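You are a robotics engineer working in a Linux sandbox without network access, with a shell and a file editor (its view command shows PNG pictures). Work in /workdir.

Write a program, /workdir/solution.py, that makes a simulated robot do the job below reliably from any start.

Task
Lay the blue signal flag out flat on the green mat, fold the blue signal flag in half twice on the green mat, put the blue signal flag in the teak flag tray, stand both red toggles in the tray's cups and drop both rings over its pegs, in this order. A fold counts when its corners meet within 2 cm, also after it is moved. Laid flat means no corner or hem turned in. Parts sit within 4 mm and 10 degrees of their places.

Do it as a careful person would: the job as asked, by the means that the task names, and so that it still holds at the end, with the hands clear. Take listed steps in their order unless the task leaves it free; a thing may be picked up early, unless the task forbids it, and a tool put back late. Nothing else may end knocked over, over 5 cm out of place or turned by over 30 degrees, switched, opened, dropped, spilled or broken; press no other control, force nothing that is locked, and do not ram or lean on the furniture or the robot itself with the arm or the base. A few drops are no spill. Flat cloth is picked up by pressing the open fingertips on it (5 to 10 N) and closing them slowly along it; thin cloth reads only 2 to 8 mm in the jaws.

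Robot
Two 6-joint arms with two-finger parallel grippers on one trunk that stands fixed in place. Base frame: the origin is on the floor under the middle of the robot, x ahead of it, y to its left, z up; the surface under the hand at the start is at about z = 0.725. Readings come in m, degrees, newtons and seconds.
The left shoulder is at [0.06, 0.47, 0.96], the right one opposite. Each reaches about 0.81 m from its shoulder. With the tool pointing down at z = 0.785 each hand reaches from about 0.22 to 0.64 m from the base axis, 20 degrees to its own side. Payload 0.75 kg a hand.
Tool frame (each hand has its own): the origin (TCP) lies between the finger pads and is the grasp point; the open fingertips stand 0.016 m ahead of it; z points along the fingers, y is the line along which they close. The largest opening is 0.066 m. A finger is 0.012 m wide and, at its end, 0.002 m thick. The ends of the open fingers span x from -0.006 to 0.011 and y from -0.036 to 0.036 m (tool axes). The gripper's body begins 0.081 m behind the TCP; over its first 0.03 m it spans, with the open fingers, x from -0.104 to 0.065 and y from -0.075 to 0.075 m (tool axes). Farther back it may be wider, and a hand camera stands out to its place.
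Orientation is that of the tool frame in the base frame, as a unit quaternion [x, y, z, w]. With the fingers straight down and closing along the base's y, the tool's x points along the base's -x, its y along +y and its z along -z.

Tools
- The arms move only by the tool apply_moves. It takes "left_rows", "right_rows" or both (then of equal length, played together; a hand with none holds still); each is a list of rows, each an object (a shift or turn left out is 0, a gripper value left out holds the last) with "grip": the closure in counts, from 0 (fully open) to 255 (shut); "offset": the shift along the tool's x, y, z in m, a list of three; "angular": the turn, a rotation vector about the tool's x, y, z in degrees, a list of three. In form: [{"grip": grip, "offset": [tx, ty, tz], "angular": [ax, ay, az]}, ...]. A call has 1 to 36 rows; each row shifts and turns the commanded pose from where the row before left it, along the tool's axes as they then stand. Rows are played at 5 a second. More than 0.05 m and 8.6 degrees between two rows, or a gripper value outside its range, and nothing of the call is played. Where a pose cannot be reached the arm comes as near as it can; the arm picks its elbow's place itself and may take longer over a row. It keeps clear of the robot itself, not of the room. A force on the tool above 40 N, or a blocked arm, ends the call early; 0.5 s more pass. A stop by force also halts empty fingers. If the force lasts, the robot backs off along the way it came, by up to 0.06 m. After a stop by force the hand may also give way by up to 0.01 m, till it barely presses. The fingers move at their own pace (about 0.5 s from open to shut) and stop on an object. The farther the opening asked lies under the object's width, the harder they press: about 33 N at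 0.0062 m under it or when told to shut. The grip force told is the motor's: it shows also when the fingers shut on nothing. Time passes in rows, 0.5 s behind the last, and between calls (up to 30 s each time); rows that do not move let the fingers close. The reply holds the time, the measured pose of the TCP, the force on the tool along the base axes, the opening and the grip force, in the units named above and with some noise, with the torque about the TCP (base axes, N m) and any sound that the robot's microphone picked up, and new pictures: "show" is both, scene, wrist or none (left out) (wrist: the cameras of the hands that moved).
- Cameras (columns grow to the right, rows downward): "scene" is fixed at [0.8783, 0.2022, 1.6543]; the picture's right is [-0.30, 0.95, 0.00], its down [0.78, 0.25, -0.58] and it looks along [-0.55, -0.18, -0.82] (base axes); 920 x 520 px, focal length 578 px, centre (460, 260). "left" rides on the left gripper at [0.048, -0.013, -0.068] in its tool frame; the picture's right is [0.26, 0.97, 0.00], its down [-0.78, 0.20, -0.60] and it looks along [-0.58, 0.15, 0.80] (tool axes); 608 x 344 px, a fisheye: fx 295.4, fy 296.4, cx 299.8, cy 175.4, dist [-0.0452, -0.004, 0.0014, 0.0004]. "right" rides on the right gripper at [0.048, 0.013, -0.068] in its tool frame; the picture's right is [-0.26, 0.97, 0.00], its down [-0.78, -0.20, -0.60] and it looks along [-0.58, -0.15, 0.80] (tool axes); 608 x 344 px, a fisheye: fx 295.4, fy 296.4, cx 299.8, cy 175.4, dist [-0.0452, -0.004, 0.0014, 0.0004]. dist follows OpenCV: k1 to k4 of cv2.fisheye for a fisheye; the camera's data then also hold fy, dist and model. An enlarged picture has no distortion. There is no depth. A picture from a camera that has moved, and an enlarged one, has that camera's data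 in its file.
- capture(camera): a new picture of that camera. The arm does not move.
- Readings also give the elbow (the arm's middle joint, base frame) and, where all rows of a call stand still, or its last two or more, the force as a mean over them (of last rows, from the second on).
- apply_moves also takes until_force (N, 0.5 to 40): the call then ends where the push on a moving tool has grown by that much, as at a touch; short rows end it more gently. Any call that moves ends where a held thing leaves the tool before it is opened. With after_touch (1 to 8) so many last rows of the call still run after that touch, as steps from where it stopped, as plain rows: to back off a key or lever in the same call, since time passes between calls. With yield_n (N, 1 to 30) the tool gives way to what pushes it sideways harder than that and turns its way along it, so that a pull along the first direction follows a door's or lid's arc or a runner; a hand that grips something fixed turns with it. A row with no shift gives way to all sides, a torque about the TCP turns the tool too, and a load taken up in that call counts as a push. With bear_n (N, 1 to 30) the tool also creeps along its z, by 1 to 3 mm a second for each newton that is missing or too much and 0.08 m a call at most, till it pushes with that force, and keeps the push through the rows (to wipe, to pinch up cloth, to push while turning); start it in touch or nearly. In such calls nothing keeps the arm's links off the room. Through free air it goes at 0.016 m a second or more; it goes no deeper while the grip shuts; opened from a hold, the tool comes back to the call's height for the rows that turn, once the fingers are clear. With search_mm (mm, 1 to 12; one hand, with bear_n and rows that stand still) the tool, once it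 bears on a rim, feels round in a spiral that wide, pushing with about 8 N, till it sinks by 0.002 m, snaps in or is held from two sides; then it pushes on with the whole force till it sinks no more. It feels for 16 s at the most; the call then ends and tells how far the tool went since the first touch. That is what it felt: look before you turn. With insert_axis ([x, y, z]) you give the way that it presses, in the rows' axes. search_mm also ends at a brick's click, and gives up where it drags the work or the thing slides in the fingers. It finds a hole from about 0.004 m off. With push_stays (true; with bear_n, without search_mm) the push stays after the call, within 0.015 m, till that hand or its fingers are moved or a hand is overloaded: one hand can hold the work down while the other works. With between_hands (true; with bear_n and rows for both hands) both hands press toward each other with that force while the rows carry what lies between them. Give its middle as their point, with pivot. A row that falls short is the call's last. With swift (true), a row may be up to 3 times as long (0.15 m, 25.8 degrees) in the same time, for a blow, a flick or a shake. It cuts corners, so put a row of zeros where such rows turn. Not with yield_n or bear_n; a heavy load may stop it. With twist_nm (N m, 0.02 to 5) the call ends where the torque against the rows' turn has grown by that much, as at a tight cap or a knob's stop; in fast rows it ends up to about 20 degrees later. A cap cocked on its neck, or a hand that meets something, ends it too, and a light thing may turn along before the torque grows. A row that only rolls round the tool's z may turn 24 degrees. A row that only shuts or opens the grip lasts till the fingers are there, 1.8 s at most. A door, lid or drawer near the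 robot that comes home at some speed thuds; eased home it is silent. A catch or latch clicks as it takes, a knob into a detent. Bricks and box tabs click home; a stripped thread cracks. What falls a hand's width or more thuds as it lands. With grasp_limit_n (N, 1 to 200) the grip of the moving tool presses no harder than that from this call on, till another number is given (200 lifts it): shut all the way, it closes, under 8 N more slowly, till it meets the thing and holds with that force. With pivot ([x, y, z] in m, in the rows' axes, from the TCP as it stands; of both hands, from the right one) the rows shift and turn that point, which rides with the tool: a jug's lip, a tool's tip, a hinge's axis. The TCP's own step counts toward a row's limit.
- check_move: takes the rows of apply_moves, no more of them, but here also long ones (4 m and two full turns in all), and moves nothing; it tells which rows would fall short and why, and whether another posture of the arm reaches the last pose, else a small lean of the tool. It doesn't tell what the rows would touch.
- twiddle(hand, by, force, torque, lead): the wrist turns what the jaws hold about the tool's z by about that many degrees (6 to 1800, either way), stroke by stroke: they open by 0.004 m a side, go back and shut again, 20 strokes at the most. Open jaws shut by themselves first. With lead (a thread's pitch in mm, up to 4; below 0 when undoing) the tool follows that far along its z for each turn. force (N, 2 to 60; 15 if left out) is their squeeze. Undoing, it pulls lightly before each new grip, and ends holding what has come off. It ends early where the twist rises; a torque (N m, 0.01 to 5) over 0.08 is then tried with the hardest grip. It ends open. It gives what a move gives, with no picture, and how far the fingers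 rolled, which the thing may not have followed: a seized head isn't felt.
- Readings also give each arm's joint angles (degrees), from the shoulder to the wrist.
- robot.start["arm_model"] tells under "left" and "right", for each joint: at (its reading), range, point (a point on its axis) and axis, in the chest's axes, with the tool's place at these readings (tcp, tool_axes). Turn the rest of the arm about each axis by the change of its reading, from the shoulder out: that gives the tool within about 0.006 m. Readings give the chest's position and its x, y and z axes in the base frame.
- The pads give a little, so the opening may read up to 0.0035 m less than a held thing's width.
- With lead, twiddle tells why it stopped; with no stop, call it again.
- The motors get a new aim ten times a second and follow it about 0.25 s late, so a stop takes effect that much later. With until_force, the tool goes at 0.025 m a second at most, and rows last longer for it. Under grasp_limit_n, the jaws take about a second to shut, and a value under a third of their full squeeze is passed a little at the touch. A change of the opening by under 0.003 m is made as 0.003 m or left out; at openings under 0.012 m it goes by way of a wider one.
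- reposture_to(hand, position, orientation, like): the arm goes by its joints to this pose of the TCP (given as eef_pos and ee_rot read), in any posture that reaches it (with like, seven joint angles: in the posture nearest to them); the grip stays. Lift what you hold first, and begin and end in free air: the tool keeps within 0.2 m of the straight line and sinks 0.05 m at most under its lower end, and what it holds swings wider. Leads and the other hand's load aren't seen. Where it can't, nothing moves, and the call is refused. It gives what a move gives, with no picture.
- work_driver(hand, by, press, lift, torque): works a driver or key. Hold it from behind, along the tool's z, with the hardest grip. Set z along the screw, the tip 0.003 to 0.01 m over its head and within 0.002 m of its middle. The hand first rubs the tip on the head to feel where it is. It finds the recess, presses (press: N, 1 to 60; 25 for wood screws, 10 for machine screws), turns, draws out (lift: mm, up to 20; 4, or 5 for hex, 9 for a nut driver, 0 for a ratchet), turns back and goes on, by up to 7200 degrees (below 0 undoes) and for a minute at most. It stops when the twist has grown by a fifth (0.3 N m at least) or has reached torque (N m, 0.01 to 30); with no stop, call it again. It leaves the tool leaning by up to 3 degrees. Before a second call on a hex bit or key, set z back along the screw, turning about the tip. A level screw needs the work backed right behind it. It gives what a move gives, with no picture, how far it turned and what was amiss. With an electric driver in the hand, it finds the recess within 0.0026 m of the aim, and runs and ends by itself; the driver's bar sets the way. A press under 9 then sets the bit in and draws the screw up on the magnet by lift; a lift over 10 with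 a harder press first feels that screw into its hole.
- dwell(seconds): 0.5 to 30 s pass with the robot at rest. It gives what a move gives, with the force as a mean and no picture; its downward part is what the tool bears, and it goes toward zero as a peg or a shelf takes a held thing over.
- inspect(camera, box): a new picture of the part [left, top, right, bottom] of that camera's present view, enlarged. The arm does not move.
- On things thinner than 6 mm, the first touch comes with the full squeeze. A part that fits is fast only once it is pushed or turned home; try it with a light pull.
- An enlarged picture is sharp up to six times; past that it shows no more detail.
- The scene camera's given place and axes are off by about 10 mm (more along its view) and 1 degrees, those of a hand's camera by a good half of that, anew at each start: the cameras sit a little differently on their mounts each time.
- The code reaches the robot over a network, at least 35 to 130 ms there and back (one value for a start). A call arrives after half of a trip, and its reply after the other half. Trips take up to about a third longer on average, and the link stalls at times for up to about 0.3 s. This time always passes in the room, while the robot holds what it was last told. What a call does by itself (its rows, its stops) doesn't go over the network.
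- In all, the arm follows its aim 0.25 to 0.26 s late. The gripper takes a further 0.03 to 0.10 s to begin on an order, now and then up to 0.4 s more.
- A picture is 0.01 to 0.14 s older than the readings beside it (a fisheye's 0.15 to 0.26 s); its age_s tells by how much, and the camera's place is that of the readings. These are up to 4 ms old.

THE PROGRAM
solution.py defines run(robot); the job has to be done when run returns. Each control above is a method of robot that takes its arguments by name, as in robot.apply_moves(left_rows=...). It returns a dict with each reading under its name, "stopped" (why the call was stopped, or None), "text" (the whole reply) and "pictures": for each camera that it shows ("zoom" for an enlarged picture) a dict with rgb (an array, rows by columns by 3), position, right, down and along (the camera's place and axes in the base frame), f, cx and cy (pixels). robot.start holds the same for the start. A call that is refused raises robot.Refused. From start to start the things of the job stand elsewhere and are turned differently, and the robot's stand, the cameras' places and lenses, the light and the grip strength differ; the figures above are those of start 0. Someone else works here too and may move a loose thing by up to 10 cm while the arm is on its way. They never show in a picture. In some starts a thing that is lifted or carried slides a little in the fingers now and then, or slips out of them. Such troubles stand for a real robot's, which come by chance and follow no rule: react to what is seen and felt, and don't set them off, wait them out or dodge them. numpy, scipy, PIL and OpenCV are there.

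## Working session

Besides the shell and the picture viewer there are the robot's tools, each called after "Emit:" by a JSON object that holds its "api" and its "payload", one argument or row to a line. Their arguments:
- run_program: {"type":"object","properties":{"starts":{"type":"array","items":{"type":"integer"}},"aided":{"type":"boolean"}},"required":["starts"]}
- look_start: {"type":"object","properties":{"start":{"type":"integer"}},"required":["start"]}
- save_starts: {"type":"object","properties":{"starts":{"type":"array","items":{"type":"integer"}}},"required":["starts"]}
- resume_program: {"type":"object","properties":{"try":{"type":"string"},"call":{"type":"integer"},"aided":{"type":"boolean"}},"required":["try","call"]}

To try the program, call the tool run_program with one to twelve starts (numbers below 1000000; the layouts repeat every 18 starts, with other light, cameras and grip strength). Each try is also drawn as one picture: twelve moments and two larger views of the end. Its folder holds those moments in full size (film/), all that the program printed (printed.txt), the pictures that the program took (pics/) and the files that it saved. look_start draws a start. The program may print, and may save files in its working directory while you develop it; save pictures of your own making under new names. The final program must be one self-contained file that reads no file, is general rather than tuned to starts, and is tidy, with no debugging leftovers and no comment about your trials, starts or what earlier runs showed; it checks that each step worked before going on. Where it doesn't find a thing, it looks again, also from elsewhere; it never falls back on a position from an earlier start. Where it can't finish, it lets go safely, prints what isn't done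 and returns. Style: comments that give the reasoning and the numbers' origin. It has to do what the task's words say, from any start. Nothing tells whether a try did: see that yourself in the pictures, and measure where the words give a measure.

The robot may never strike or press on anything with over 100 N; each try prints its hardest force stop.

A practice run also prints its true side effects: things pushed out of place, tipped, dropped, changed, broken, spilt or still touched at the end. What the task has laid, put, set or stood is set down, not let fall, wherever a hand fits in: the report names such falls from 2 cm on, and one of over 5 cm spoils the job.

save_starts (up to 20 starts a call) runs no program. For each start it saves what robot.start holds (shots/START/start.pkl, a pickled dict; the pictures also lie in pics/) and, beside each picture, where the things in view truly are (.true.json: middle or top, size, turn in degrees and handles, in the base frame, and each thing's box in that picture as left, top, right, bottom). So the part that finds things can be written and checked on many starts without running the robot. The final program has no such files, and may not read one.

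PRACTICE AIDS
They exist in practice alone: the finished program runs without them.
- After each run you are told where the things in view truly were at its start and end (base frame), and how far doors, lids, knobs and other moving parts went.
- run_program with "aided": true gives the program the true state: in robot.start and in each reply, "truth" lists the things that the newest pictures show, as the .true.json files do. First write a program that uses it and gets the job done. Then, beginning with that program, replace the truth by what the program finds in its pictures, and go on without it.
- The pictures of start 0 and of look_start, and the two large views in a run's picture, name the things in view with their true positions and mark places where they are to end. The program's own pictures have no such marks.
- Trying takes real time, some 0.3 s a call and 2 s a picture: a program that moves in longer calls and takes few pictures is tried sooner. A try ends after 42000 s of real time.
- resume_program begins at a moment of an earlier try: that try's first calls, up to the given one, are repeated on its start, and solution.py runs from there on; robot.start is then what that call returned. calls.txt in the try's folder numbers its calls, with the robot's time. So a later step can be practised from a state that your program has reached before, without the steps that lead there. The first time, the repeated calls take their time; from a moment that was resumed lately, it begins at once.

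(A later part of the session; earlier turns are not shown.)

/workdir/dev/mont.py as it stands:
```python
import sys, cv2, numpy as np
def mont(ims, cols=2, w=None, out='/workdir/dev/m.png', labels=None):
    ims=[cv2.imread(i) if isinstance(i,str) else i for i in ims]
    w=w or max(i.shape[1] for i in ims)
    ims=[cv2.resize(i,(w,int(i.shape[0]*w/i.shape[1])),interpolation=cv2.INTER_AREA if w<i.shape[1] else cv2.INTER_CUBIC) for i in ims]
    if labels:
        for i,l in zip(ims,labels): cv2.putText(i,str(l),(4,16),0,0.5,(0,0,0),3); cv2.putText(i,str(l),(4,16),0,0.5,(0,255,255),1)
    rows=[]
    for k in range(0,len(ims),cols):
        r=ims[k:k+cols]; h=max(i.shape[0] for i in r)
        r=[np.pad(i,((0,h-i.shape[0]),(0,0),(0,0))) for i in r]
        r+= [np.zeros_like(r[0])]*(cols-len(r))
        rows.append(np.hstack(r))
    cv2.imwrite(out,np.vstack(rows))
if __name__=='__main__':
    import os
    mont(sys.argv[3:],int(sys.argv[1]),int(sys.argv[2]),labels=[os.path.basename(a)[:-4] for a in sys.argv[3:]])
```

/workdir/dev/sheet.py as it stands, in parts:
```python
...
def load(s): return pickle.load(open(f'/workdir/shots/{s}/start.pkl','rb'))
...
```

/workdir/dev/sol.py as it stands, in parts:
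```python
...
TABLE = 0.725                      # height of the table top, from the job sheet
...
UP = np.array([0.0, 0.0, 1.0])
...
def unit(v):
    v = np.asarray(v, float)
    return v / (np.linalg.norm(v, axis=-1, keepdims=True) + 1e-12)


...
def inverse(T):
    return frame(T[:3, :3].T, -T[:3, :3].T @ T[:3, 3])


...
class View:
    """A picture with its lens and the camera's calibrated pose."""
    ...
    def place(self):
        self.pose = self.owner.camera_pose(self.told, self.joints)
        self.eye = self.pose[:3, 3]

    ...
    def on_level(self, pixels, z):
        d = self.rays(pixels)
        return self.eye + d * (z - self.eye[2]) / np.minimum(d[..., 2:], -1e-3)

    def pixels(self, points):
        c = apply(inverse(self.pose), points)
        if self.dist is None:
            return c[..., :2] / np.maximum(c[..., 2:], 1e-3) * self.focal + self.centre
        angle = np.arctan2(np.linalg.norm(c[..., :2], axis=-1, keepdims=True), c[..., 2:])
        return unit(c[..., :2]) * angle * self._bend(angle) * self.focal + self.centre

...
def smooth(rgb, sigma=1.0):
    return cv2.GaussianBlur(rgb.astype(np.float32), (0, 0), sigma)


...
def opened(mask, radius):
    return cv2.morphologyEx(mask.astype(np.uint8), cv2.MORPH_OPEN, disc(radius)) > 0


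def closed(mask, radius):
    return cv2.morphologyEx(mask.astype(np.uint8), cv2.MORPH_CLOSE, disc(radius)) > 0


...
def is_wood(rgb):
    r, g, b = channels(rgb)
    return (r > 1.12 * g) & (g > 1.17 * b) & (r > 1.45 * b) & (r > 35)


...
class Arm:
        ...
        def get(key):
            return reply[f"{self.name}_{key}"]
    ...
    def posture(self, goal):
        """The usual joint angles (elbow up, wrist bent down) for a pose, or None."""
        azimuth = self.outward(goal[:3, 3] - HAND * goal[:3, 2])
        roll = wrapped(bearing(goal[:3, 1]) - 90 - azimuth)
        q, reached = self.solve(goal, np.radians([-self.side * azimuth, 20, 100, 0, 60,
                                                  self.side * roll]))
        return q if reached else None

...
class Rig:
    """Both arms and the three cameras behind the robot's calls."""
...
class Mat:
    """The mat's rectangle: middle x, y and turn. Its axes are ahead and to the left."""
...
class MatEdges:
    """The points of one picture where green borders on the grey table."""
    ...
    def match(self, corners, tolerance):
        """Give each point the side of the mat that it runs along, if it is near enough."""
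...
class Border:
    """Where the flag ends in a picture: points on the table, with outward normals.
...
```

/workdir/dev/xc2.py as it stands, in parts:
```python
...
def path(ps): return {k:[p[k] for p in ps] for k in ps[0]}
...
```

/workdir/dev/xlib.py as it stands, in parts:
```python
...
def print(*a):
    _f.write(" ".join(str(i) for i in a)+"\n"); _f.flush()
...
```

View /workdir/dev/m.png

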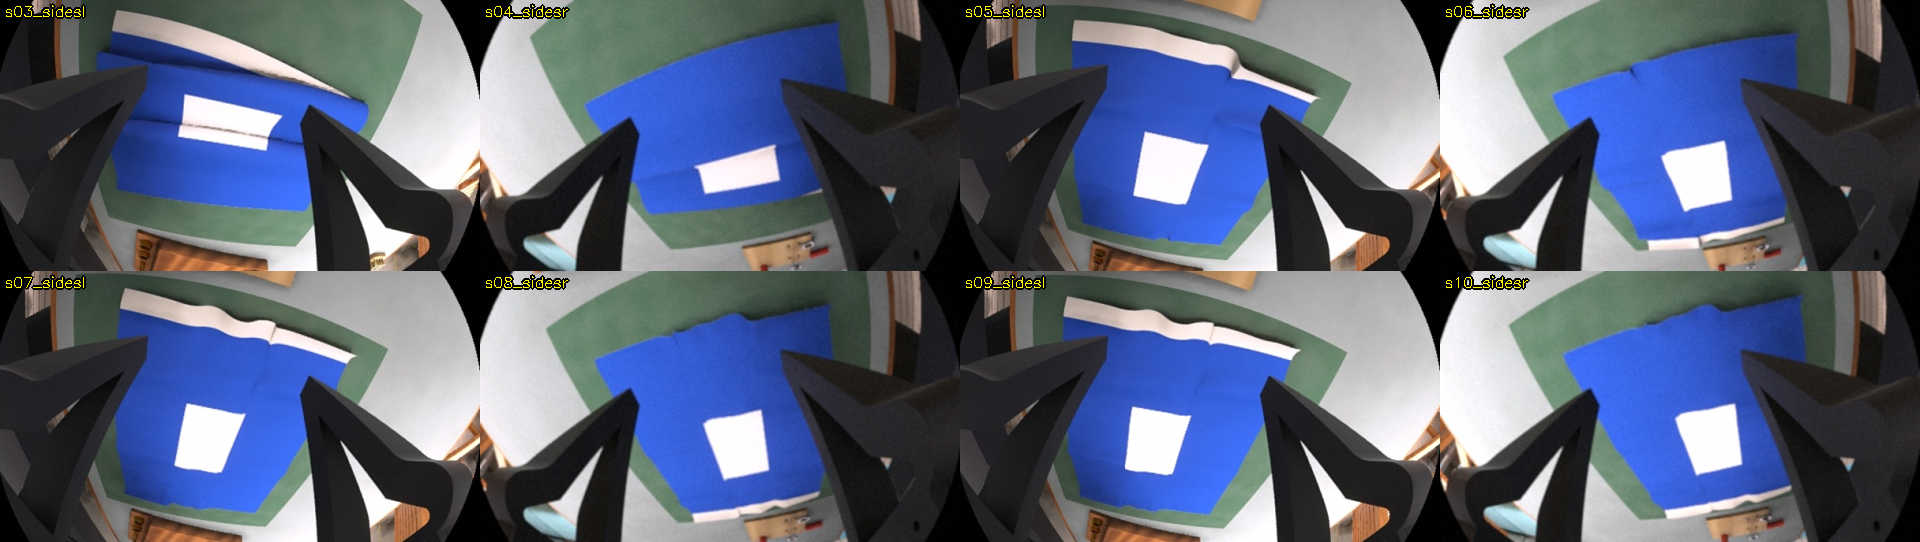

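```bash
cd /workdir; for s in 218 220 221 224; do echo == $s; grep -v -e stroke -e 'A wall' -e 'A slid' -e 'V tray' runs/027_start$s/log.txt | cut -c1-165; done; grep stroke runs/027_start217/log.txt
```

```text
== 218
mode {'short': 0.018, 'height': 0.02, 'dip': 0.0003, 'fast': False, 'pull': 0.002, 'lead': 0.011, 'carry': 0.055, 'tilt2': 10}
   places [0.255  0.0523] [0.255  0.0523] [0.4162 0.0573 0.0093]
   V outer [-1, -4] [-1, 3] [0, 3] [2, 3]
   V exact [-24, 4] [1, 2] [2, 2] None
S flat=False t40 C [[278,193,0],[269,-61,11],[569,-53,0],[573,142,2]] d03 299 d12 300 MAX 381 open 0.63 top 0.755 
   V outer [0, -2] [0, 2] [1, 3] [7, -2]
   V exact [-1, -2] [1, 1] [3, 1] [-1, 7]
S flat=True t53 C [[255,240,0],[258,-132,11],[558,-134,0],[554,239,14]] d03 299 d12 300 MAX 481 open 1.0 top 0.739 
S FLAT     t53 C [[255,240,0],[258,-132,11],[558,-134,0],[554,239,14]] d03 299 d12 300 MAX 481 open 1.0 top 0.739 
   V far None None [2, 1] [-1, 8]
S 1shut    t65 l[543,231,1]w1.5 r[549,-118,2]w0.0 C [[288,251,0],[278,-124,9],[549,-134,0],[543,241,0]] d03 255 d12 271 MAX 465 open 0.92 top 0.74 
   V far None None [1, 9] None
S 1shut    t82 l[543,231,1]w1.5 r[535,-106,2]w1.8 C [[288,240,0],[299,-135,11],[531,-129,1],[543,241,0]] d03 255 d12 232 MAX 448 open 0.88 top 0.743 
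S 1arc     t86 l[367,236,102]w1.5 r[362,-103,105]w1.8 C [[281,236,0],[292,-137,10],[361,-126,106],[370,248,102]] d03 136 d12 119 MAX 403 open 0.46 top 0.84 
   V near [0, 0] [-30, 23]
S 1arc     t88 l[318,237,50]w1.5 r[308,-101,52]w1.8 C [[282,236,0],[292,-137,11],[306,-123,53],[320,249,50]] d03 64 d12 46 MAX 389 open 0.44 top 0.786 
   V near [-1, 0] [-30, 23]
S 1laid    t90 l[299,229,20]w1.5 r[281,-109,21]w1.8 C [[283,234,0],[279,-142,11],[278,-131,22],[302,242,20]] d03 29 d12 16 MAX 385 open 0.43 top 0.756 
S open     t91 l[307,227,20]w12.5 r[287,-108,20]w11.8 C [[282,233,0],[279,-145,6],[276,-134,9],[309,232,13]] d03 30 d12 12 MAX 378 open 0.44 top 0.745 
S 1free    t94 l[269,227,53]w12.5 r[251,-113,51]w11.8 C [[282,233,0],[279,-145,6],[276,-134,9],[288,235,17]] d03 18 d12 12 MAX 380 open 0.45 top 0.742 
   V upper l None true [7, 2] corner err [-1, 4]
TROUBLE the corners of the first fold are not where they were laid
== 220
mode {'short': 0.014, 'height': 0.015, 'dip': 0.0003, 'fast': False, 'pull': 0.002, 'lead': 0.011, 'carry': 0.09, 'tilt2': 20}
   places [ 0.265  -0.0208] [ 0.265  -0.0208] [ 0.4236 -0.0458  0.0012]
   V outer [0, -2] [-2, 3] [-2, 2] [0, 3]
   V exact [-24, 5] [0, 3] [0, 0] [16, 29]
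S flat=False t40 C [[286,90,0],[277,-164,11],[577,-156,0],[581,39,2]] d03 299 d12 300 MAX 381 open 0.63 top 0.755 
   V outer [1, -2] [-2, 4] [-2, 1] [7, -4]
   V exact [0, -1] [0, 3] [1, 0] [1, 3]
S flat=True t54 C [[261,162,0],[269,-211,11],[569,-208,0],[559,165,14]] d03 298 d12 300 MAX 481 open 1.0 top 0.739 
S FLAT     t54 C [[261,162,0],[269,-211,11],[569,-208,0],[559,165,14]] d03 298 d12 300 MAX 481 open 1.0 top 0.739 
   V far None None [0, 0] [-1, 6]
S 1shut    t68 l[547,152,2]w1.5 r[556,-192,2]w2.2 C [[281,164,0],[286,-211,12],[559,-210,3],[547,160,1]] d03 266 d12 273 MAX 466 open 0.94 top 0.739 
S 1arc     t72 l[372,147,100]w1.5 r[381,-199,103]w1.8 C [[277,159,0],[286,-212,11],[382,-218,105],[372,157,100]] d03 138 d12 134 MAX 405 open 0.52 top 0.832 
   V near [-1, 0] [-2, 2]
S 1arc     t74 l[322,149,52]w1.5 r[330,-198,50]w1.8 C [[269,159,0],[286,-211,11],[330,-216,51],[322,159,52]] d03 74 d12 60 MAX 383 open 0.49 top 0.783 
   V near [0, -1] [-2, 5]
S 1laid    t77 l[282,148,15]w1.5 r[298,-196,15]w1.8 C [[264,161,0],[284,-214,5],[299,-214,17],[283,158,15]] d03 24 d12 19 MAX 377 open 0.48 top 0.747 
S open     t78 l[288,149,14]w11.5 r[302,-198,15]w11.8 C [[264,162,0],[284,-215,1],[293,-213,3],[286,155,8]] d03 24 d12 9 MAX 378 open 0.48 top 0.741 
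S 1free    t80 l[255,147,52]w11.5 r[269,-199,55]w11.8 C [[264,161,0],[284,-215,1],[293,-213,3],[279,156,5]] d03 17 d12 9 MAX 377 open 0.48 top 0.736 
   V upper l [7, 4] true [15, 2] corner err [0, -4]
   V upper r [17, 8] true [10, 1] corner err [-1, 0]
S micro    t96 r[300,-196,34]w18.7 C [[265,162,0],[292,-213,3],[288,-214,6],[280,156,5]] d03 17 d12 5 MAX 377 open 0.47 top 0.738 
   V upper l [44, -4] true [15, 2] corner err [0, -4]
   V upper r [11, 7] true [2, -3] corner err [-6, 1]
S micro    t118 l[295,152,31]w30.0 r[298,-194,34]w21.7 C [[261,162,0],[292,-208,1],[288,-212,5],[270,156,7]] d03 13 d12 7 MAX 375 open 0.45 top 0.737 
   V upper l [12, -3] true [6, -4] corner err [4, -10]
   V upper r [15, 10] true [8, -5] corner err [-12, -2]
S FOLD1    t119 C [[261,162,0],[292,-208,1],[288,-212,5],[270,156,7]] d03 13 d12 7 MAX 375 open 0.45 top 0.737 
TROUBLE a place is out of reach
== 221
mode {'short': 0.018, 'height': 0.015, 'dip': 0.0003, 'fast': True, 'pull': 0.002, 'lead': 0.011, 'carry': 0.09, 'tilt2': 10}
   places [ 0.265  -0.0202] [ 0.265  -0.0202] [ 0.4192 -0.0452 -0.0018]
   V outer [1, -1] [-3, 3] [-3, 1] [0, 3]
   V exact [-23, 6] [-1, 3] [0, 0] [16, 29]
S flat=False t42 C [[281,91,0],[272,-163,11],[572,-155,0],[576,40,2]] d03 299 d12 300 MAX 381 open 0.63 top 0.755 
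   V outer [2, 1] [-2, 5] [-1, 2] [10, -4]
   V exact [1, 1] [-1, 4] [1, 0] [0, 7]
S flat=True t55 C [[264,166,0],[269,-207,13],[566,-209,0],[561,164,16]] d03 297 d12 297 MAX 481 open 1.0 top 0.741 
S FLAT     t55 C [[264,166,0],[269,-207,13],[566,-209,0],[561,164,16]] d03 297 d12 297 MAX 481 open 1.0 top 0.741 
   V far None None [1, 0] [-1, 7]
S 1shut    t74 l[550,153,1]w1.9 r[556,-193,1]w1.7 C [[282,164,0],[289,-211,14],[556,-209,2],[549,162,1]] d03 267 d12 267 MAX 463 open 0.94 top 0.74 
S 1arc     t78 l[372,152,95]w1.9 r[381,-199,101]w1.5 C [[273,159,0],[286,-212,11],[380,-215,102],[372,160,94]] d03 137 d12 131 MAX 402 open 0.52 top 0.828 
   V near [1, 0] [-1, 4]
S 1arc     t80 l[327,152,52]w1.9 r[331,-197,50]w1.5 C [[271,161,0],[282,-210,11],[329,-214,52],[327,161,52]] d03 76 d12 62 MAX 383 open 0.52 top 0.785 
   V near [0, 1] [0, 8]
S 1laid    t83 l[290,154,15]w1.9 r[301,-194,15]w1.3 C [[252,165,0],[268,-210,10],[300,-210,19],[290,162,15]] d03 41 d12 33 MAX 379 open 0.52 top 0.749 
S open     t84 l[294,153,15]w11.8 r[305,-195,16]w12.4 C [[252,165,0],[268,-212,6],[293,-208,3],[289,161,3]] d03 37 d12 25 MAX 377 open 0.52 top 0.741 
S 1free    t86 l[260,155,51]w11.8 r[272,-197,53]w12.4 C [[252,165,0],[268,-212,6],[293,-208,3],[289,161,3]] d03 37 d12 25 MAX 377 open 0.52 top 0.741 
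   V upper l [26, 4] true [36, 7] corner err [1, 2]
   V upper r [25, 4] true [24, -1] corner err [1, 3]
S micro    t107 l[273,151,31]w19.9 r[290,-198,33]w19.9 C [[258,166,1],[277,-209,0],[282,-208,2],[276,161,6]] d03 19 d12 5 MAX 375 open 0.48 top 0.741 
   V upper l [8, 6] true [18, 4] corner err [0, 0]
   V upper r [6, 3] true [5, 0] corner err [0, 0]
S FOLD1    t108 C [[258,166,1],[277,-209,0],[282,-208,2],[276,161,6]] d03 19 d12 5 MAX 375 open 0.48 top 0.741 
S 2ruck    t129 l[308,-151,1]w38.4 r[326,-211,53]w39.1 C [[265,165,2],[278,-200,0],[280,-203,1],[284,160,5]] d03 20 d12 4 MAX 368 open 0.45 top 0.749 
S 2in      t134 r[315,-166,14]w39.1 C [[265,165,2],[278,-200,0],[278,-202,0],[284,160,5]] d03 20 d12 2 MAX 367 open 0.45 top 0.748 
S 2shut    t135 r[316,-177,6]w2.9 C [[265,163,1],[277,-200,0],[279,-207,1],[282,156,6]] d03 19 d12 7 MAX 370 open 0.44 top 0.744 
S 2drag    t144 r[314,-232,177]w1.9 C [[292,19,0],[248,-310,47],[268,-247,189],[303,5,4]] d03 18 d12 157 MAX 335 open 0.34 top 0.918 
S 2arc     t146 r[312,-94,144]w1.9 C [[292,16,0],[268,-162,4],[266,-101,162],[303,2,5]] d03 18 d12 169 MAX 202 open 0.27 top 0.89 
   V end [-10, 4]
S 2arc     t148 r[308,-18,61]w1.9 C [[292,17,1],[261,-152,1],[263,-20,80],[303,3,5]] d03 18 d12 154 MAX 172 open 0.26 top 0.808 
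   V end [-2, -10]
S 2laid    t151 r[316,-5,17]w1.9 C [[291,16,0],[243,-128,0],[270,-11,31],[303,3,3]] d03 18 d12 124 MAX 152 open 0.27 top 0.76 
S open     t152 r[312,-14,11]w11.8 C [[291,16,0],[243,-130,0],[265,-26,7],[303,3,3]] d03 18 d12 107 MAX 154 open 0.27 top 0.759 
S 2free    t154 r[316,20,50]w11.8 C [[291,16,0],[243,-130,0],[266,-1,23],[303,3,3]] d03 18 d12 133 MAX 154 open 0.27 top 0.759 
S FOLD2    t156 C [[291,16,0],[243,-130,0],[266,-1,23],[303,3,3]] d03 18 d12 133 MAX 154 open 0.27 top 0.759 
   edge [ 0.3468 -0.1803  0.725 ] [0.2905 0.0064 0.725 ]
S 3shut    t171 r[343,-165,3]w1.9 C [[296,-8,0],[241,-148,0],[274,-13,26],[307,-21,2]] d03 17 d12 141 MAX 150 open 0.24 top 0.761 
TROUBLE the folded flag does not come up
== 224
mode {'short': 0.018, 'height': 0.015, 'dip': 0.0003, 'fast': False, 'pull': 0.002, 'lead': 0.011, 'carry': 0.13, 'tilt2': 10}
   places [ 0.27   -0.0199] [ 0.27   -0.0199] [ 0.4198 -0.0449  0.0022]
   V outer [1, -2] [-2, 4] [-2, 3] [1, 3]
   V exact [-23, 5] [0, 3] [1, 1] [14, 30]
S flat=False t40 C [[282,91,0],[273,-163,11],[573,-155,0],[577,40,2]] d03 299 d12 300 MAX 381 open 0.63 top 0.755 
   V outer [1, -1] [-4, 4] [-1, 3] [6, -3]
   V exact [0, -1] [-2, 3] [1, 1] [-1, 5]
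S flat=True t54 C [[269,166,0],[275,-207,11],[574,-207,0],[568,168,12]] d03 299 d12 299 MAX 482 open 1.0 top 0.737 
S FLAT     t54 C [[269,166,0],[275,-207,11],[574,-207,0],[568,168,12]] d03 299 d12 299 MAX 482 open 1.0 top 0.737 
   V far None None [1, 2] [-2, 6]
S 1shut    t69 l[556,156,0]w1.5 r[564,-191,3]w0.0 C [[298,175,0],[291,-200,11],[565,-207,0],[557,152,18]] d03 261 d12 274 MAX 466 open 0.95 top 0.743 
   V far None None [2, 9] None
S 1shut    t88 l[556,156,0]w1.5 r[545,-179,3]w1.8 C [[298,162,0],[309,-208,17],[542,-203,2],[557,152,18]] d03 260 d12 234 MAX 439 open 0.89 top 0.743 
S 1arc     t92 l[379,164,95]w1.5 r[370,-174,107]w1.8 C [[300,169,0],[300,-205,10],[371,-196,107],[375,163,111]] d03 134 d12 121 MAX 389 open 0.44 top 0.839 
   V near [-1, 0] [-27, 19]
S 1arc     t94 l[331,166,54]w1.5 r[321,-171,52]w1.8 C [[296,170,0],[298,-202,11],[320,-194,52],[325,165,69]] d03 75 d12 47 MAX 373 open 0.43 top 0.794 
   V near [-1, 0] [-25, 16]
S 1laid    t96 l[313,158,12]w1.5 r[290,-179,16]w1.8 C [[300,168,0],[283,-211,2],[289,-201,16],[312,157,29]] d03 33 d12 18 MAX 379 open 0.42 top 0.754 
S open     t98 l[320,158,15]w12.5 r[299,-178,16]w11.8 C [[300,165,0],[283,-211,6],[303,-199,18],[315,148,24]] d03 33 d12 26 MAX 376 open 0.43 top 0.75 
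S 1free    t100 l[283,157,54]w12.5 r[261,-179,51]w11.8 C [[299,165,0],[282,-212,5],[277,-202,7],[285,154,0]] d03 18 d12 11 MAX 377 open 0.44 top 0.738 
   V upper l [9, -2] true [-11, 6] corner err [-3, -6]
TROUBLE the corners of the first fold are not where they were laid
     stroke l -0.36 z0.5 F14 w35.6 | r -0.19 z-0.2 F17 w35.6 | 
     stroke l -0.41 z0.1 F20 w30.2 | r 0.39 z-0.4 F17 w29.1 | 
     stroke l -0.05 z0.1 F19 w22.7 | r 0.07 z-0.4 F17 w23.2 | 
     stroke l -0.29 z0.2 F19 w1.7 | r 0.23 z-0.2 F16 w3.4 | 
```

```bash
cd /workdir; ls runs/027_start216/*.jpg | xargs -n1 basename | tr '\n' ' '; python3 dev/mont.py 3 640 runs/027_start216/*layersz*.jpg runs/027_start216/*2before*.jpg runs/027_start216/*2shut*.jpg runs/027_start221/*2before*.jpg runs/027_start221/*2shut*.jpg
```

```text
s01_trayr.jpg s02_trayr.jpg s03_sidesl.jpg s04_sidesr.jpg s05_sidesl.jpg s06_sidesr.jpg s07_sidesl.jpg s08_sidesr.jpg s09_farl.jpg s10_farr.jpg s11_1arcl.jpg s12_1arcr.jpg s13_1arcl.jpg s14_1arcr.jpg s15_layersl.jpg s16_layerszl.jpg s17_layersr.jpg s18_layerszr.jpg s19_2beforer.jpg s20_2shutr.jpg s21_2arcr.jpg s22_2arcr.jpg s23_2at70r.jpg s24_2laidr.jpg s25_2seer.jpg s26_2seezr.jpg s27_bundler.jpg s28_3shutr.jpg s29_stowedr.jpg 
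```

View /workdir/dev/m.png

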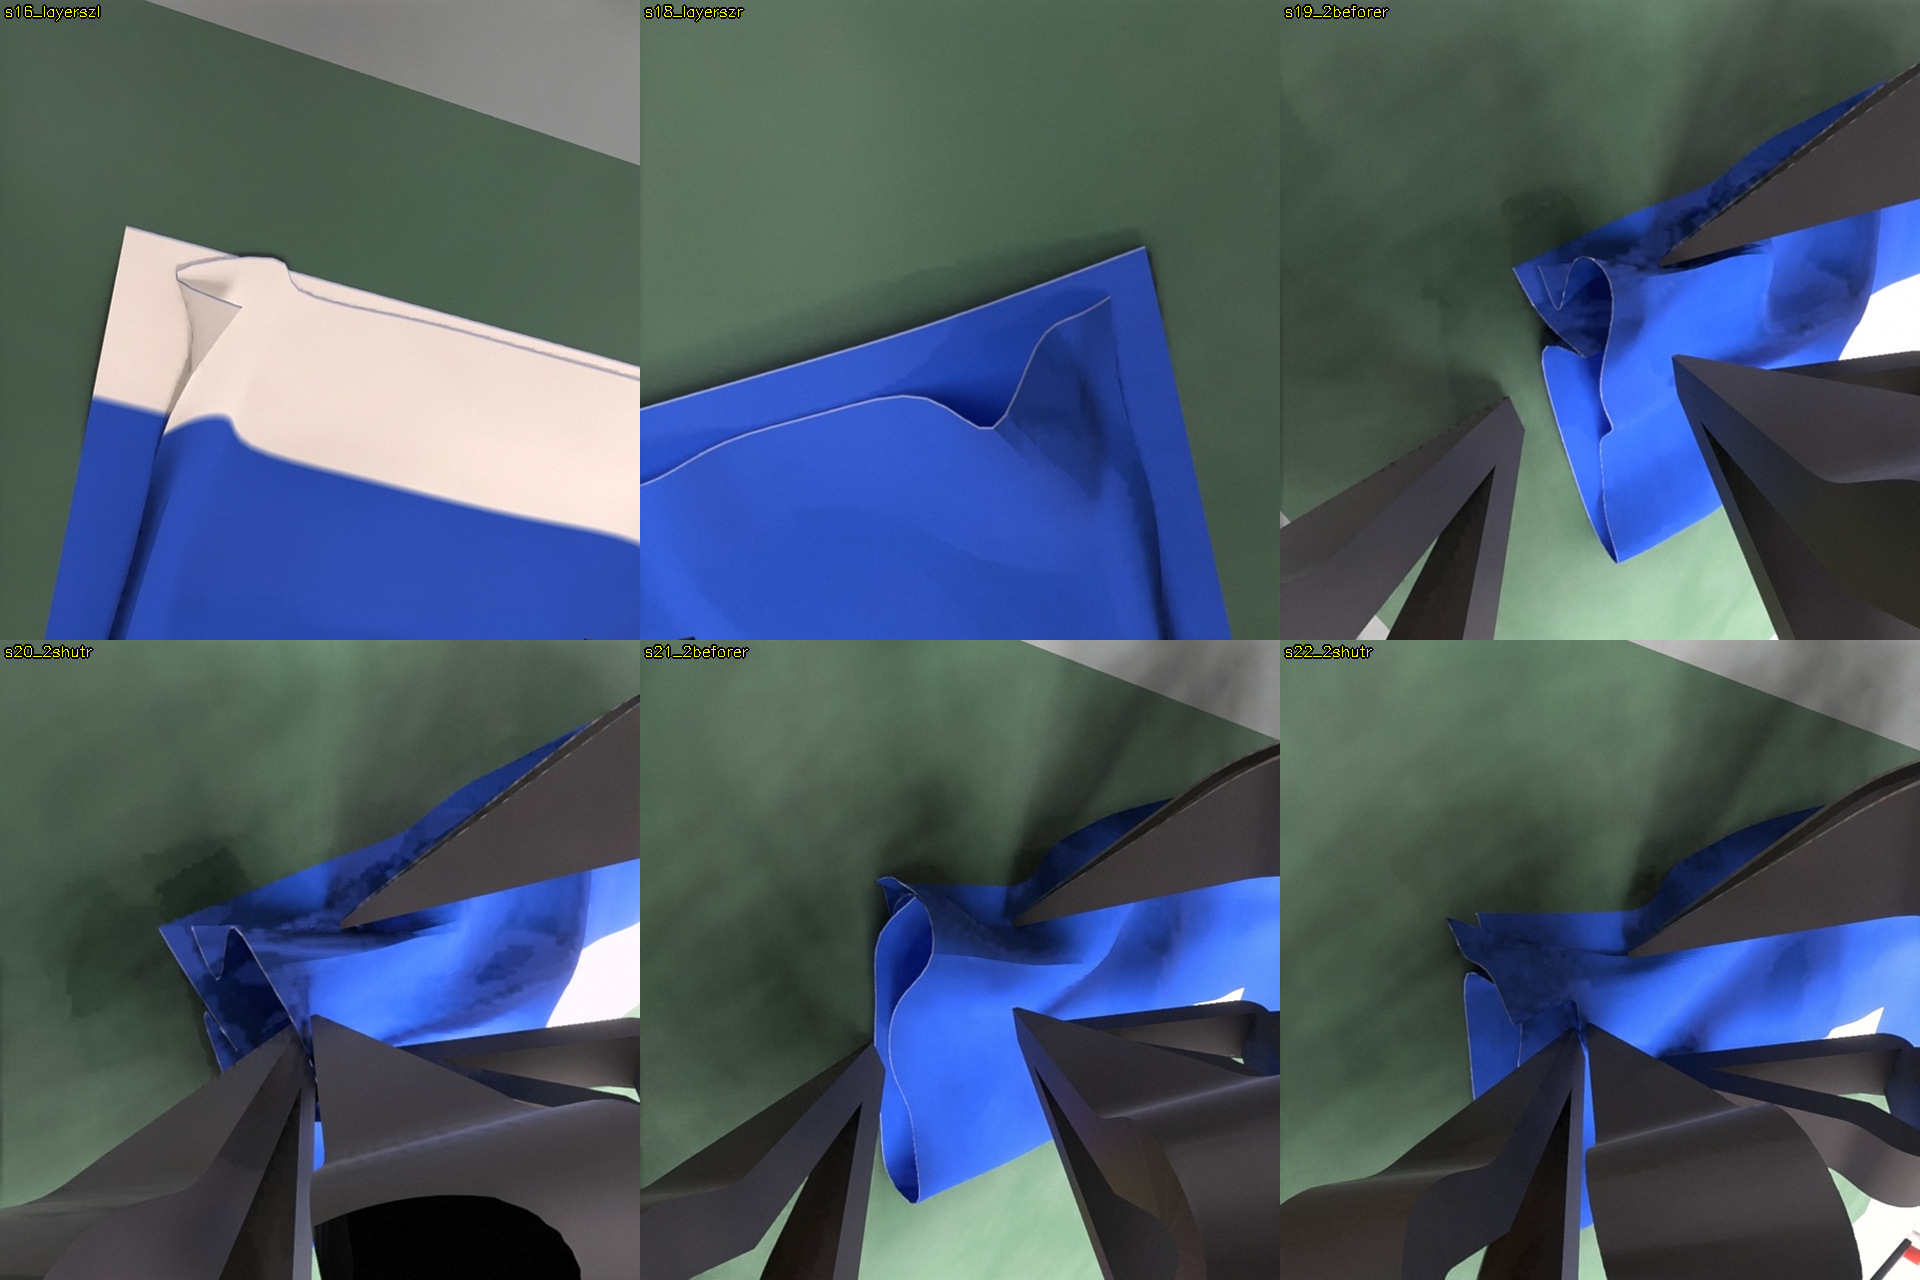

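```bash
cd /workdir; cat > dev/t_side.py <<'E'
import sys,pickle; sys.path.insert(0,'/workdir/dev'); from carve import *
from mont import mont
ims=[]
for s,k in ((219,0),(222,0),(232,0),(232,1)):
    V=[v for v in pickle.load(open(f'runs/027_start{s}/views.pkl','rb')) if v[0]=='sides'][k]
    v=mk(V[1]); mat=Mat(*pickle.load(open(f'dev/cal/{s}.pkl','rb'))['mat'])
    im=V[1]['rgb'][...,::-1].copy(); im=cv2.resize(im,None,fx=1.5,fy=1.5)
    c=mat.corners; P=np.vstack([np.linspace(c[i],c[i-1],40) for i in range(4)])
    for p in v.pixels(P): cv2.circle(im,tuple(((p+.5)*1.5).astype(int)),1,(0,0,255),-1)
    b=Border(v,np.array([0.41,mat.place[1]+(0.13 if k==0 else -0.13),0]),np.array([0.24,0.16]),0.001,mat)
    for p in v.pixels(b.points[::3]): cv2.circle(im,tuple(((p+.5)*1.5).astype(int)),1,(0,255,255),-1)
    ims.append(im)
mont(ims,2)
for s in (216,217,218,219,220,221,222,223,224,228,230,232):
    d=pickle.load(open(f'dev/cal/{s}.pkl','rb')); print(s,*[np.degrees(d['arms'][a][0]).round(1) for a in('left','right')],np.round(d['bal'][1:],2).tolist())
E
python3 dev/t_side.py
```

```text
216 [ 0.2  0.5 -0.4 -1.6 -0.6 -2.3] [ 1.5  0.5 -0.2 -3.2 -3.  -2.2] [[1.0299999713897705, 1.0, 1.0499999523162842], [1.0299999713897705, 1.0, 1.0499999523162842]]
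217 [ 0.4  0.5 -0.7 -1.4  2.1  3.1] [ 1.   0.3 -0.1 -2.4  0.3 -1.7] [[1.0299999713897705, 1.0, 1.0499999523162842], [1.0299999713897705, 1.0, 1.0499999523162842]]
218 [-1.7 -0.4  0.8  3.1 -0.  -1. ] [-0.7  0.1 -0.4  2.8 -0.3 -3.4] [[1.0700000524520874, 1.0, 1.0499999523162842], [1.0800000429153442, 1.0, 1.0099999904632568]]
219 [-0.8  0.4 -0.3  1.5  3.6 -2.2] [ 0.6 -0.4  0.9 -1.4  0.8 -1.4] [[1.0399999618530273, 1.0, 1.0399999618530273], [1.0700000524520874, 1.0, 1.0499999523162842]]
220 [-0.9  0.1 -0.4  2.2 -1.5 -2.7] [ 0.1 -0.   0.  -0.3 -2.4  1.3] [[1.059999942779541, 1.0, 1.0399999618530273], [0.9700000286102295, 1.0, 1.100000023841858]]
221 [ 1.   0.6 -0.8 -2.6 -0.5 -1.6] [ 0.4  0.4 -0.4 -1.4 -0.9 -0.4] [[1.100000023841858, 1.0, 0.9900000095367432], [1.090000033378601, 1.0, 0.9900000095367432]]
222 [-0.2  0.2 -0.3  1.1  0.1  0.9] [-0.6 -0.2  0.2  1.   0.6 -2.8] [[1.0700000524520874, 1.0, 1.0499999523162842], [1.0199999809265137, 1.0, 1.0700000524520874]]
223 [-0.3  0.2 -0.3  1.1 -0.4 -1.8] [-2.3  0.2 -0.6  4.4  2.8  1.7] [[1.1399999856948853, 1.0, 0.9599999785423279], [1.1399999856948853, 1.0, 0.9700000286102295]]
224 [-1.4  0.5 -0.8  2.7  0.6 -4.6] [-0.1 -0.2  0.   1.  -1.2  1.8] [[1.090000033378601, 1.0, 1.0], [0.9900000095367432, 1.0, 1.0700000524520874]]
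228 [ 0.3  0.7 -0.9 -1.9  2.5 -4.2] [ 0.5  0.1 -0.3  0.2 -0.7  1.2] [[1.100000023841858, 1.0, 1.0299999713897705], [1.1100000143051147, 1.0, 1.0]]
230 [ 0.4  0.2  0.  -1.7  1.1  1.4] [ 1.1  0.3 -0.1 -2.4 -0.8  0.6] [[1.0299999713897705, 1.0, 1.100000023841858], [1.0499999523162842, 1.0, 1.0700000524520874]]
232 [-0.4  0.2 -0.2  0.6  0.5 -1. ] [-1.1 -0.3  0.3  5.2 -2.2 -0.4] [[1.1100000143051147, 1.0, 1.0099999904632568], [1.1200000047683716, 1.0, 0.9900000095367432]]
```

View /workdir/dev/m.png

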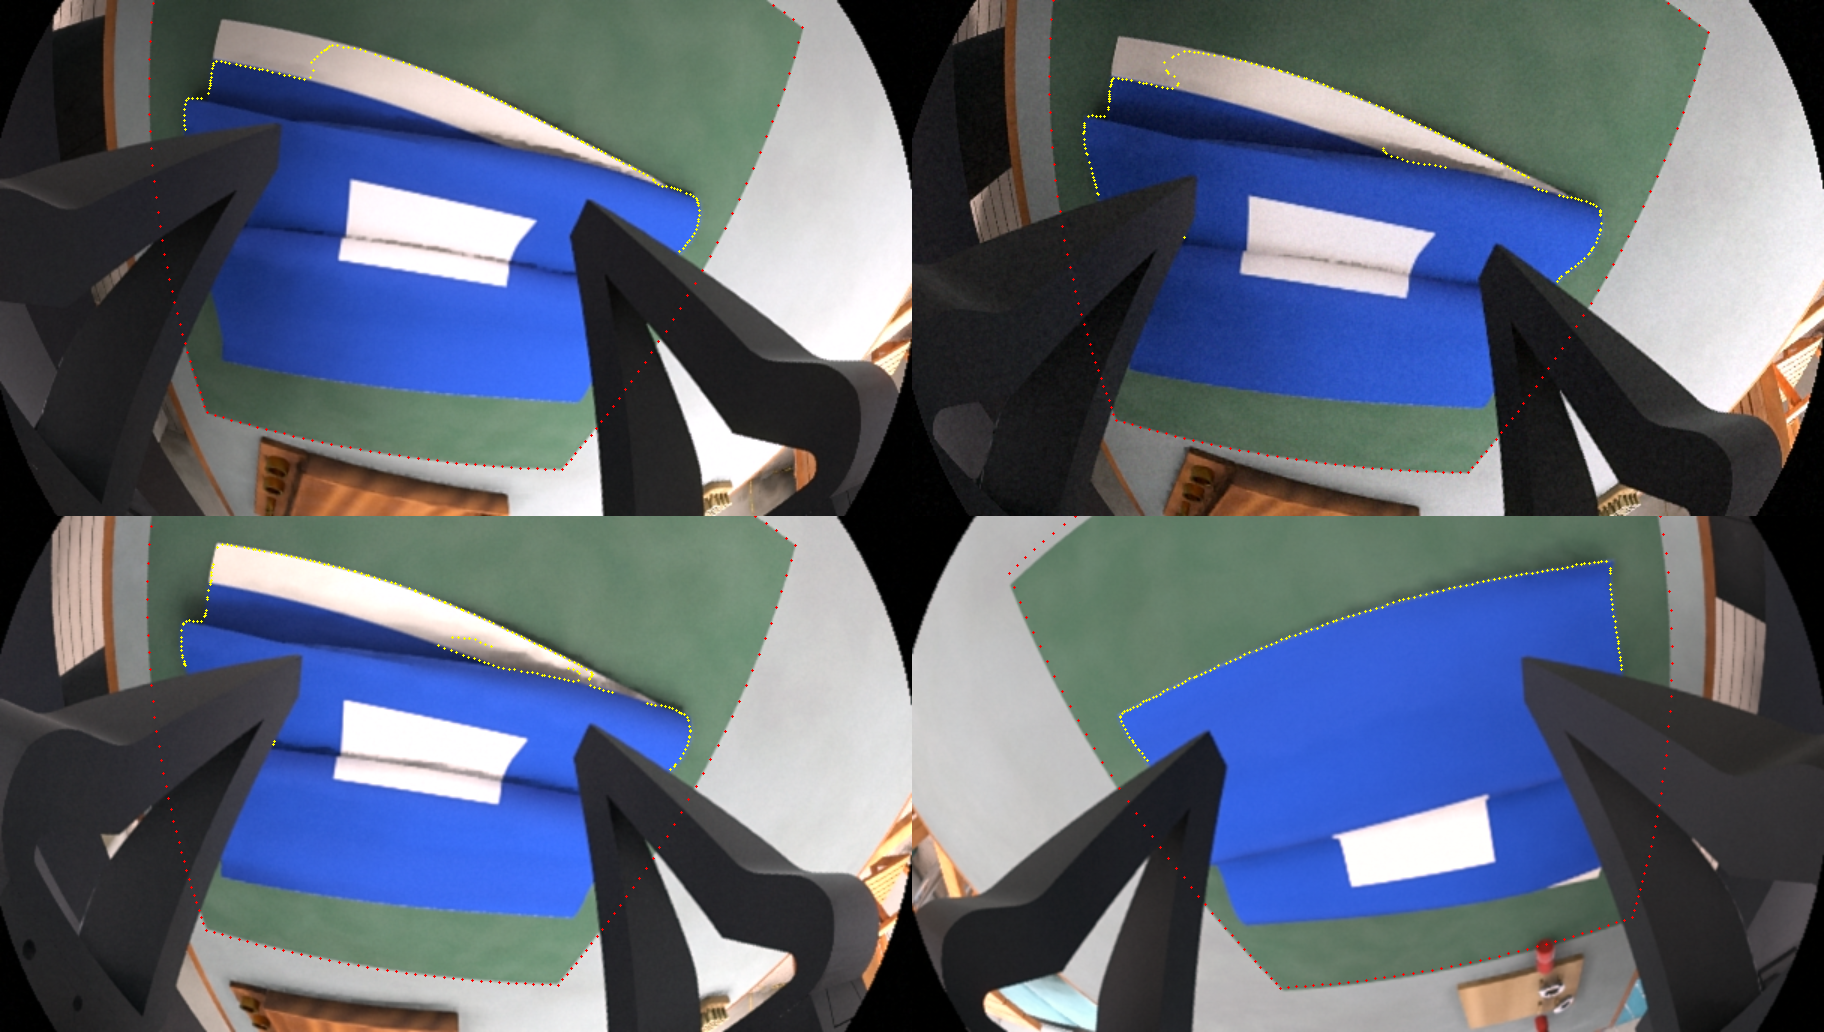

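```bash
cd /workdir; cat dev/replay.py; ls runs/027_start232/pics | head -24; cat runs/027_start232/pics/001_right.json; cat dev/cal5.py | head -50
```

```text
import pickle
class Replay:
    class Refused(Exception): pass
    def __init__(s,path): s.start,s.calls=pickle.load(open(path,'rb')); s.i=0
    def __getattr__(s,n):
        def f(**k):
            while s.calls[s.i][0]!=n: s.i+=1
            s.i+=1; return s.calls[s.i-1][2]
        return f
000_left.json
000_left.png
000_right.json
000_right.png
000_scene.json
000_scene.png
001_left.json
001_left.png
001_right.json
001_right.png
002_left.json
002_left.png
002_right.json
002_right.png
003_left.json
003_left.png
003_right.json
003_right.png
005_left.json
005_left.png
005_right.json
005_right.png
006_left.json
006_left.png
{"position": [0.2891, -0.0449, 1.0767], "right": [0.0701, 0.995, -0.0712], "down": [0.9266, -0.0385, 0.3741], "along": [0.3695, -0.0922, -0.9247], "f": 295.4, "cx": 299.8, "cy": 175.4, "fy": 296.4, "dist": [-0.0452, -0.004, 0.0014, 0.0004], "model": "fisheye", "age_s": 0.23}from sol import *
from replay import Replay
import json
np.set_printoptions(suppress=True,linewidth=200,precision=2)
for s in (12,14,7):
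    rb=Replay(f'../runs/004_start{s}/rec.pkl'); rig=Rig(rb)
    mat,seen,ft=calibrate(rig); adjust(rig,mat,seen,ft)
    tm=json.load(open(f'../shots/{s}/pics/000_scene.true.json'))['things'][1]['top']
    print(s,'mat err',((mat.place-[tm[0],tm[1],0])*1000).round(1))
    true=Mat(tm[0],tm[1],0).corners
    for a in rig.arms:
      print(a.name,np.degrees(a.offsets),a.mount[3:]*1000)
      for e in seen:
        if e.view.owner is not a: continue
        o=a.offsets.copy()
        def f(x):
            a.offsets=x; e.view.place(); return np.r_[e.misses(true),(x-o)/0.02]
        sol=least_squares(f,o,loss='soft_l1'); a.offsets=o
        print('  q',np.degrees(e.view.joints).round(0),'dq',np.degrees(sol.x-o),'rms %.2f'%np.sqrt(np.mean(sol.fun**2)),np.bincount(e.side[e.side>=0],minlength=4))
```

Emit:
{"api": "save_starts", "payload": {
  "starts": [216,217,218,219,220,221,222,223,224,228,230,232]
}}

```text
shots/216: start.pkl, pics/000_scene.true.json, pics/000_right.true.json, pics/000_left.true.json
shots/217: start.pkl, pics/000_scene.true.json, pics/000_right.true.json, pics/000_left.true.json
shots/218: start.pkl, pics/000_scene.true.json, pics/000_right.true.json, pics/000_left.true.json
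shots/219: start.pkl, pics/000_scene.true.json, pics/000_right.true.json, pics/000_left.true.json
shots/220: start.pkl, pics/000_scene.true.json, pics/000_right.true.json, pics/000_left.true.json
shots/221: start.pkl, pics/000_scene.true.json, pics/000_right.true.json, pics/000_left.true.json
shots/222: start.pkl, pics/000_scene.true.json, pics/000_right.true.json, pics/000_left.true.json
shots/223: start.pkl, pics/000_scene.true.json, pics/000_right.true.json, pics/000_left.true.json
shots/224: start.pkl, pics/000_scene.true.json, pics/000_right.true.json, pics/000_left.true.json
shots/228: start.pkl, pics/000_scene.true.json, pics/000_right.true.json, pics/000_left.true.json
shots/230: start.pkl, pics/000_scene.true.json, pics/000_right.true.json, pics/000_left.true.json
shots/232: start.pkl, pics/000_scene.true.json, pics/000_right.true.json, pics/000_left.true.json
```

```bash
cd /workdir; cat > dev/t_cal.py <<'E'
import sys,pickle,json,glob; sys.path.insert(0,'/workdir/dev'); from carve import *
np.set_printoptions(suppress=True,linewidth=200,precision=1)
class R: pass
def load(s,run='027'):
    rb=R(); rb.start=pickle.load(open(f'shots/{s}/start.pkl','rb')); rig=Rig(rb); views=[]
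    for a in rig.arms:
        p=rb.start['pictures'][a.name]; cam=inverse(a.told)@View(p,a,a.joints).told
        for f in sorted(glob.glob(f'runs/{run}_start{s}/pics/*_{a.name}.json'))[1:]:
            d=json.load(open(f))
            if d.get('model')!='fisheye': continue
            d['rgb']=cv2.imread(f[:-4]+'png')[...,::-1]; v=View(d,a,a.joints); T=v.told@inverse(cam)
            q=a.posture(T)
            if q is None: continue
            v.joints=q; v.tool=T; v.n=int(f.split('/')[-1][:3]); v.place(); views.append(v)
    return rig,views
if __name__=='__main__':
  for s in map(int,sys.argv[1:]):
    rig,views=load(s); d=pickle.load(open(f'dev/cal/{s}.pkl','rb')); mat=Mat(*d['mat'])
    print(s,mat.place*1000)
    for a in rig.arms:
        a.offsets,a.mount=d['arms'][a.name][:2]; print(' ',a.name,np.degrees(a.offsets),np.degrees(a.mount[:3]),a.mount[3:]*1000)
        for v in [v for v in views if v.owner is a][:12]:
            v.place(); e=MatEdges(v); e.match(mat.corners,0.06)
            P=v.on_level(e.p,TABLE); c=mat.corners; out=[]
            for k in range(4):
                n=unit(np.cross(c[(k+1)%4]-c[k],UP)); u=e.side==k
                out.append(f'{np.median((P[u]-c[k])@n)*1000:5.1f}({u.sum():3d})' if u.sum()>3 else '          ')
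            print('    ',v.n,*out,np.degrees(v.joints).round())
E
python3 dev/t_cal.py 232 222
```

```text
232 [416.6 106.1   6.7]
  left [-0.4  0.2 -0.2  0.6  0.5 -1. ] [ 0.3 -0.3 -0.1] [ 1.7  4.  -1.5]
     1  -0.9( 12)  -0.7( 56)  -0.2( 80)   0.5(101) [ 31.   2. 100.   6.  92.  21.]
     2  -0.8( 25)   1.3( 41)   0.3(105)  -0.0( 47) [ 31.   0. 136.  22.  37.  35.]
     3  -1.2(  8)   0.5( 56)  -0.4( 51)  -0.2( 53) [ 35.  -6. 148. -12.  17.   5.]
     5  -3.2( 11)  -0.2( 86)  -0.1( 65)  -0.0( 70) [  25.   20.  106.    0.   55. -100.]
     6              0.2( 41)   0.1(108)  -0.7( 50) [ 24.  16.  90.  -6.  88. -69.]
     8  -1.4( 15)   0.1( 41)   0.0( 81)  -0.4( 28) [  -7.    7.  115.   18.   49. -132.]
     9  -0.1( 12)   0.5( 37)  -0.3( 83)            [-17.  -1. 136.  14.  54. -92.]
     23  -2.6( 74)  -0.5( 78)  -0.2( 12)   0.4( 43) [ 36.  21.  97.  -2.  62. -55.]
     34  -2.7( 13)   0.5( 68)  -0.0( 53)   0.5( 37) [ 33.  13. 107.  -1.  59. -56.]
     45  -2.7( 15)   0.4( 69)   0.4( 55)   0.5( 37) [ 32.  13. 108.  -1.  59. -57.]
     56  -7.9( 16)  -1.6( 67)   1.5( 60)   1.5( 28) [ 32.  13. 108.  -1.  58. -57.]
     68  -1.9( 14)   0.6( 66)   0.1( 35)   0.3( 51) [ 32.  13. 107.  -1.  58. -57.]
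  right [-1.1 -0.3  0.3  5.2 -2.2 -0.4] [-0.5 -0.4  0. ] [-1.3 -0.8  6.3]
     1  -4.7( 13)   0.6( 73)   2.7( 18)  -0.8(104) [ 54.  38.  47.  11. 107.  46.]
     2  -2.9( 10)  -1.0( 50)  -0.4( 37)   0.1( 68) [59. 27. 96. 11. 44. 73.]
     3             -2.1( 57)  -0.4( 16)   0.4( 63) [ 64.  23. 107. -21.  36.  39.]
     5             -0.2( 72)   4.1( 44)  -0.1( 82) [ 48.  46.  59.   0.  76. -76.]
     6   0.9( 33) -11.4( 56) -26.4( 64)   1.8( 61) [ 47.  54.  23.  -0. 116. -47.]
     8 -14.6( 28)  14.6( 36)  35.7( 47)  -1.7( 34) [ 28.  15. 104.   6.  47. -90.]
     9             -0.9( 40)  -1.1( 31)  -0.1( 18) [ 33.   6. 127.  19.  44. -47.]
     12                                             [ 27.   7. 104.  -3.  76.  25.]
     21  -4.3( 37)                                  [ 26.  -1. 114.  -3.  74.  25.]
     23  -7.3( 40)   2.0( 88)   5.5( 69)  -1.9( 26) [ 55.  53.  39.  -7.  91. -34.]
     34  -4.0( 76)  -1.1( 63)   2.7( 64)   0.0( 34) [ 48.  30.  81.  -6.  71. -42.]
     45  -4.2( 77)  -0.6( 66)   2.9( 60)  -0.6( 45) [ 48.  29.  82.  -5.  71. -43.]
222 [415.  -46.6  -5.1]
  left [-0.2  0.2 -0.3  1.1  0.1  0.9] [ 0.4 -0.   0.1] [ 3.7 -4.6  1.7]
     1  -1.7( 11)  -1.0( 57)  -0.2( 88)  -0.0(103) [48. 23. 72. 10. 98. 38.]
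     2              0.0( 55)   0.3(121)  -0.2( 57) [ 52.  15. 113.  14.  40.  63.]
     3  -1.6(  6)  -0.5( 55)  -0.3( 57)   0.0( 61) [ 58.  11. 123. -23.  29.  37.]
     5  -2.3(  8)   0.3( 86)   0.1( 73)  -0.4( 81) [ 42.  33.  82.   0.  65. -83.]
     6  -1.9( 10)  -0.4( 47)   0.2(112)   0.2( 54) [ 40.  34.  61.  -2. 100. -53.]
     8  -0.9(  5)  -0.1( 26)  -0.4( 85)   0.7( 39) [  18.   10.  111.   11.   45. -103.]
     9              0.9( 38)  -0.0(102)            [ 18.  -1. 136.  19.  46. -61.]
     23  -0.4( 79)   0.5( 84)   0.6( 20)   0.0( 42) [ 49.  40.  64.  -2.  77. -45.]
     34  -1.4( 55)  -0.0( 63)  -0.1(142)   0.3( 48) [ 42.  23.  92.  -1.  65. -49.]
     45   0.3( 62)   0.3( 59)  -0.5(128)   0.3( 52) [ 41.  24.  91.  -2.  65. -49.]
     56  -4.3( 54)  -0.8( 64)   0.2(143)   0.4( 48) [ 42.  24.  91.  -2.  65. -49.]
     67  -1.1( 55)   0.5( 61)  -0.1(138)  -0.1( 50) [ 42.  24.  91.  -1.  66. -49.]
  right [-0.6 -0.2  0.2  1.   0.6 -2.8] [-0.7 -0.4  0.5] [  1.2  -1.3 -12.9]
     1  -0.2( 16)   0.1( 52)   0.6( 30)   0.1(100) [41. 11. 89.  8. 94. 30.]
     2   0.1( 33)   0.4( 40)  -1.9( 26)  -0.1( 68) [ 44.   8. 127.  19.  35.  50.]
     3              0.6( 52)              0.3( 73) [ 48.   3. 137. -21.  23.  26.]
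     5  -0.2( 10)   0.0( 86)  -1.8( 23)  -0.6( 72) [ 34.  26.  96.   0.  59. -90.]
     6  -0.1( 13)  -0.1( 45)  -1.2( 66)   0.1( 45) [ 33.  23.  78.  -4.  92. -60.]
     8              0.7( 14)   1.3( 48)  -0.3( 34) [   5.    7.  115.   15.   46. -118.]
     9  -1.7(  6)   1.7( 30)   2.6( 24)            [  0.  -2. 138.  18.  50. -78.]
     12             -0.0( 13)   1.7( 14)            [ 27.   4. 109.   0.  72.  28.]
     21  -0.8( 41)   1.8(  8)                       [ 10.  -3. 117.  -1.  71.  13.]
     23   0.1( 35)   0.2( 86)  -2.3( 64)   0.0( 37) [ 43.  27.  88.  -2.  66. -42.]
     34   0.0( 65)   0.4( 71)  -2.2( 12)   0.2( 38) [ 38.  20.  98.  -1.  62. -50.]
     45   0.5( 47)  -0.5( 74)  -4.0( 10)   0.8( 44) [ 38.  19.  97.  -1.  62. -50.]
```

```bash
cd /workdir; cat > /tmp/t.py <<'E'
import sys,pickle,json,glob; sys.path.insert(0,'/workdir/dev'); from carve import *
from mont import mont
ims=[]
for s,ks in ((228,(0,1)),(232,(-2,-1))):
    V=[v for v in pickle.load(open(f'runs/027_start{s}/views.pkl','rb')) if v[0]=='tray']
    for k in ks:
        v=mk(V[k][1]); im=V[k][1]['rgb'][...,::-1].copy()
        w=opened(closed(is_wood(smooth(v.rgb)),2),2); m=im.copy(); m[w]=(0,0,255); ims+=[im,m]
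mont(ims,4,480)
E
python3 /tmp/t.py
```

```text
(no output)
```

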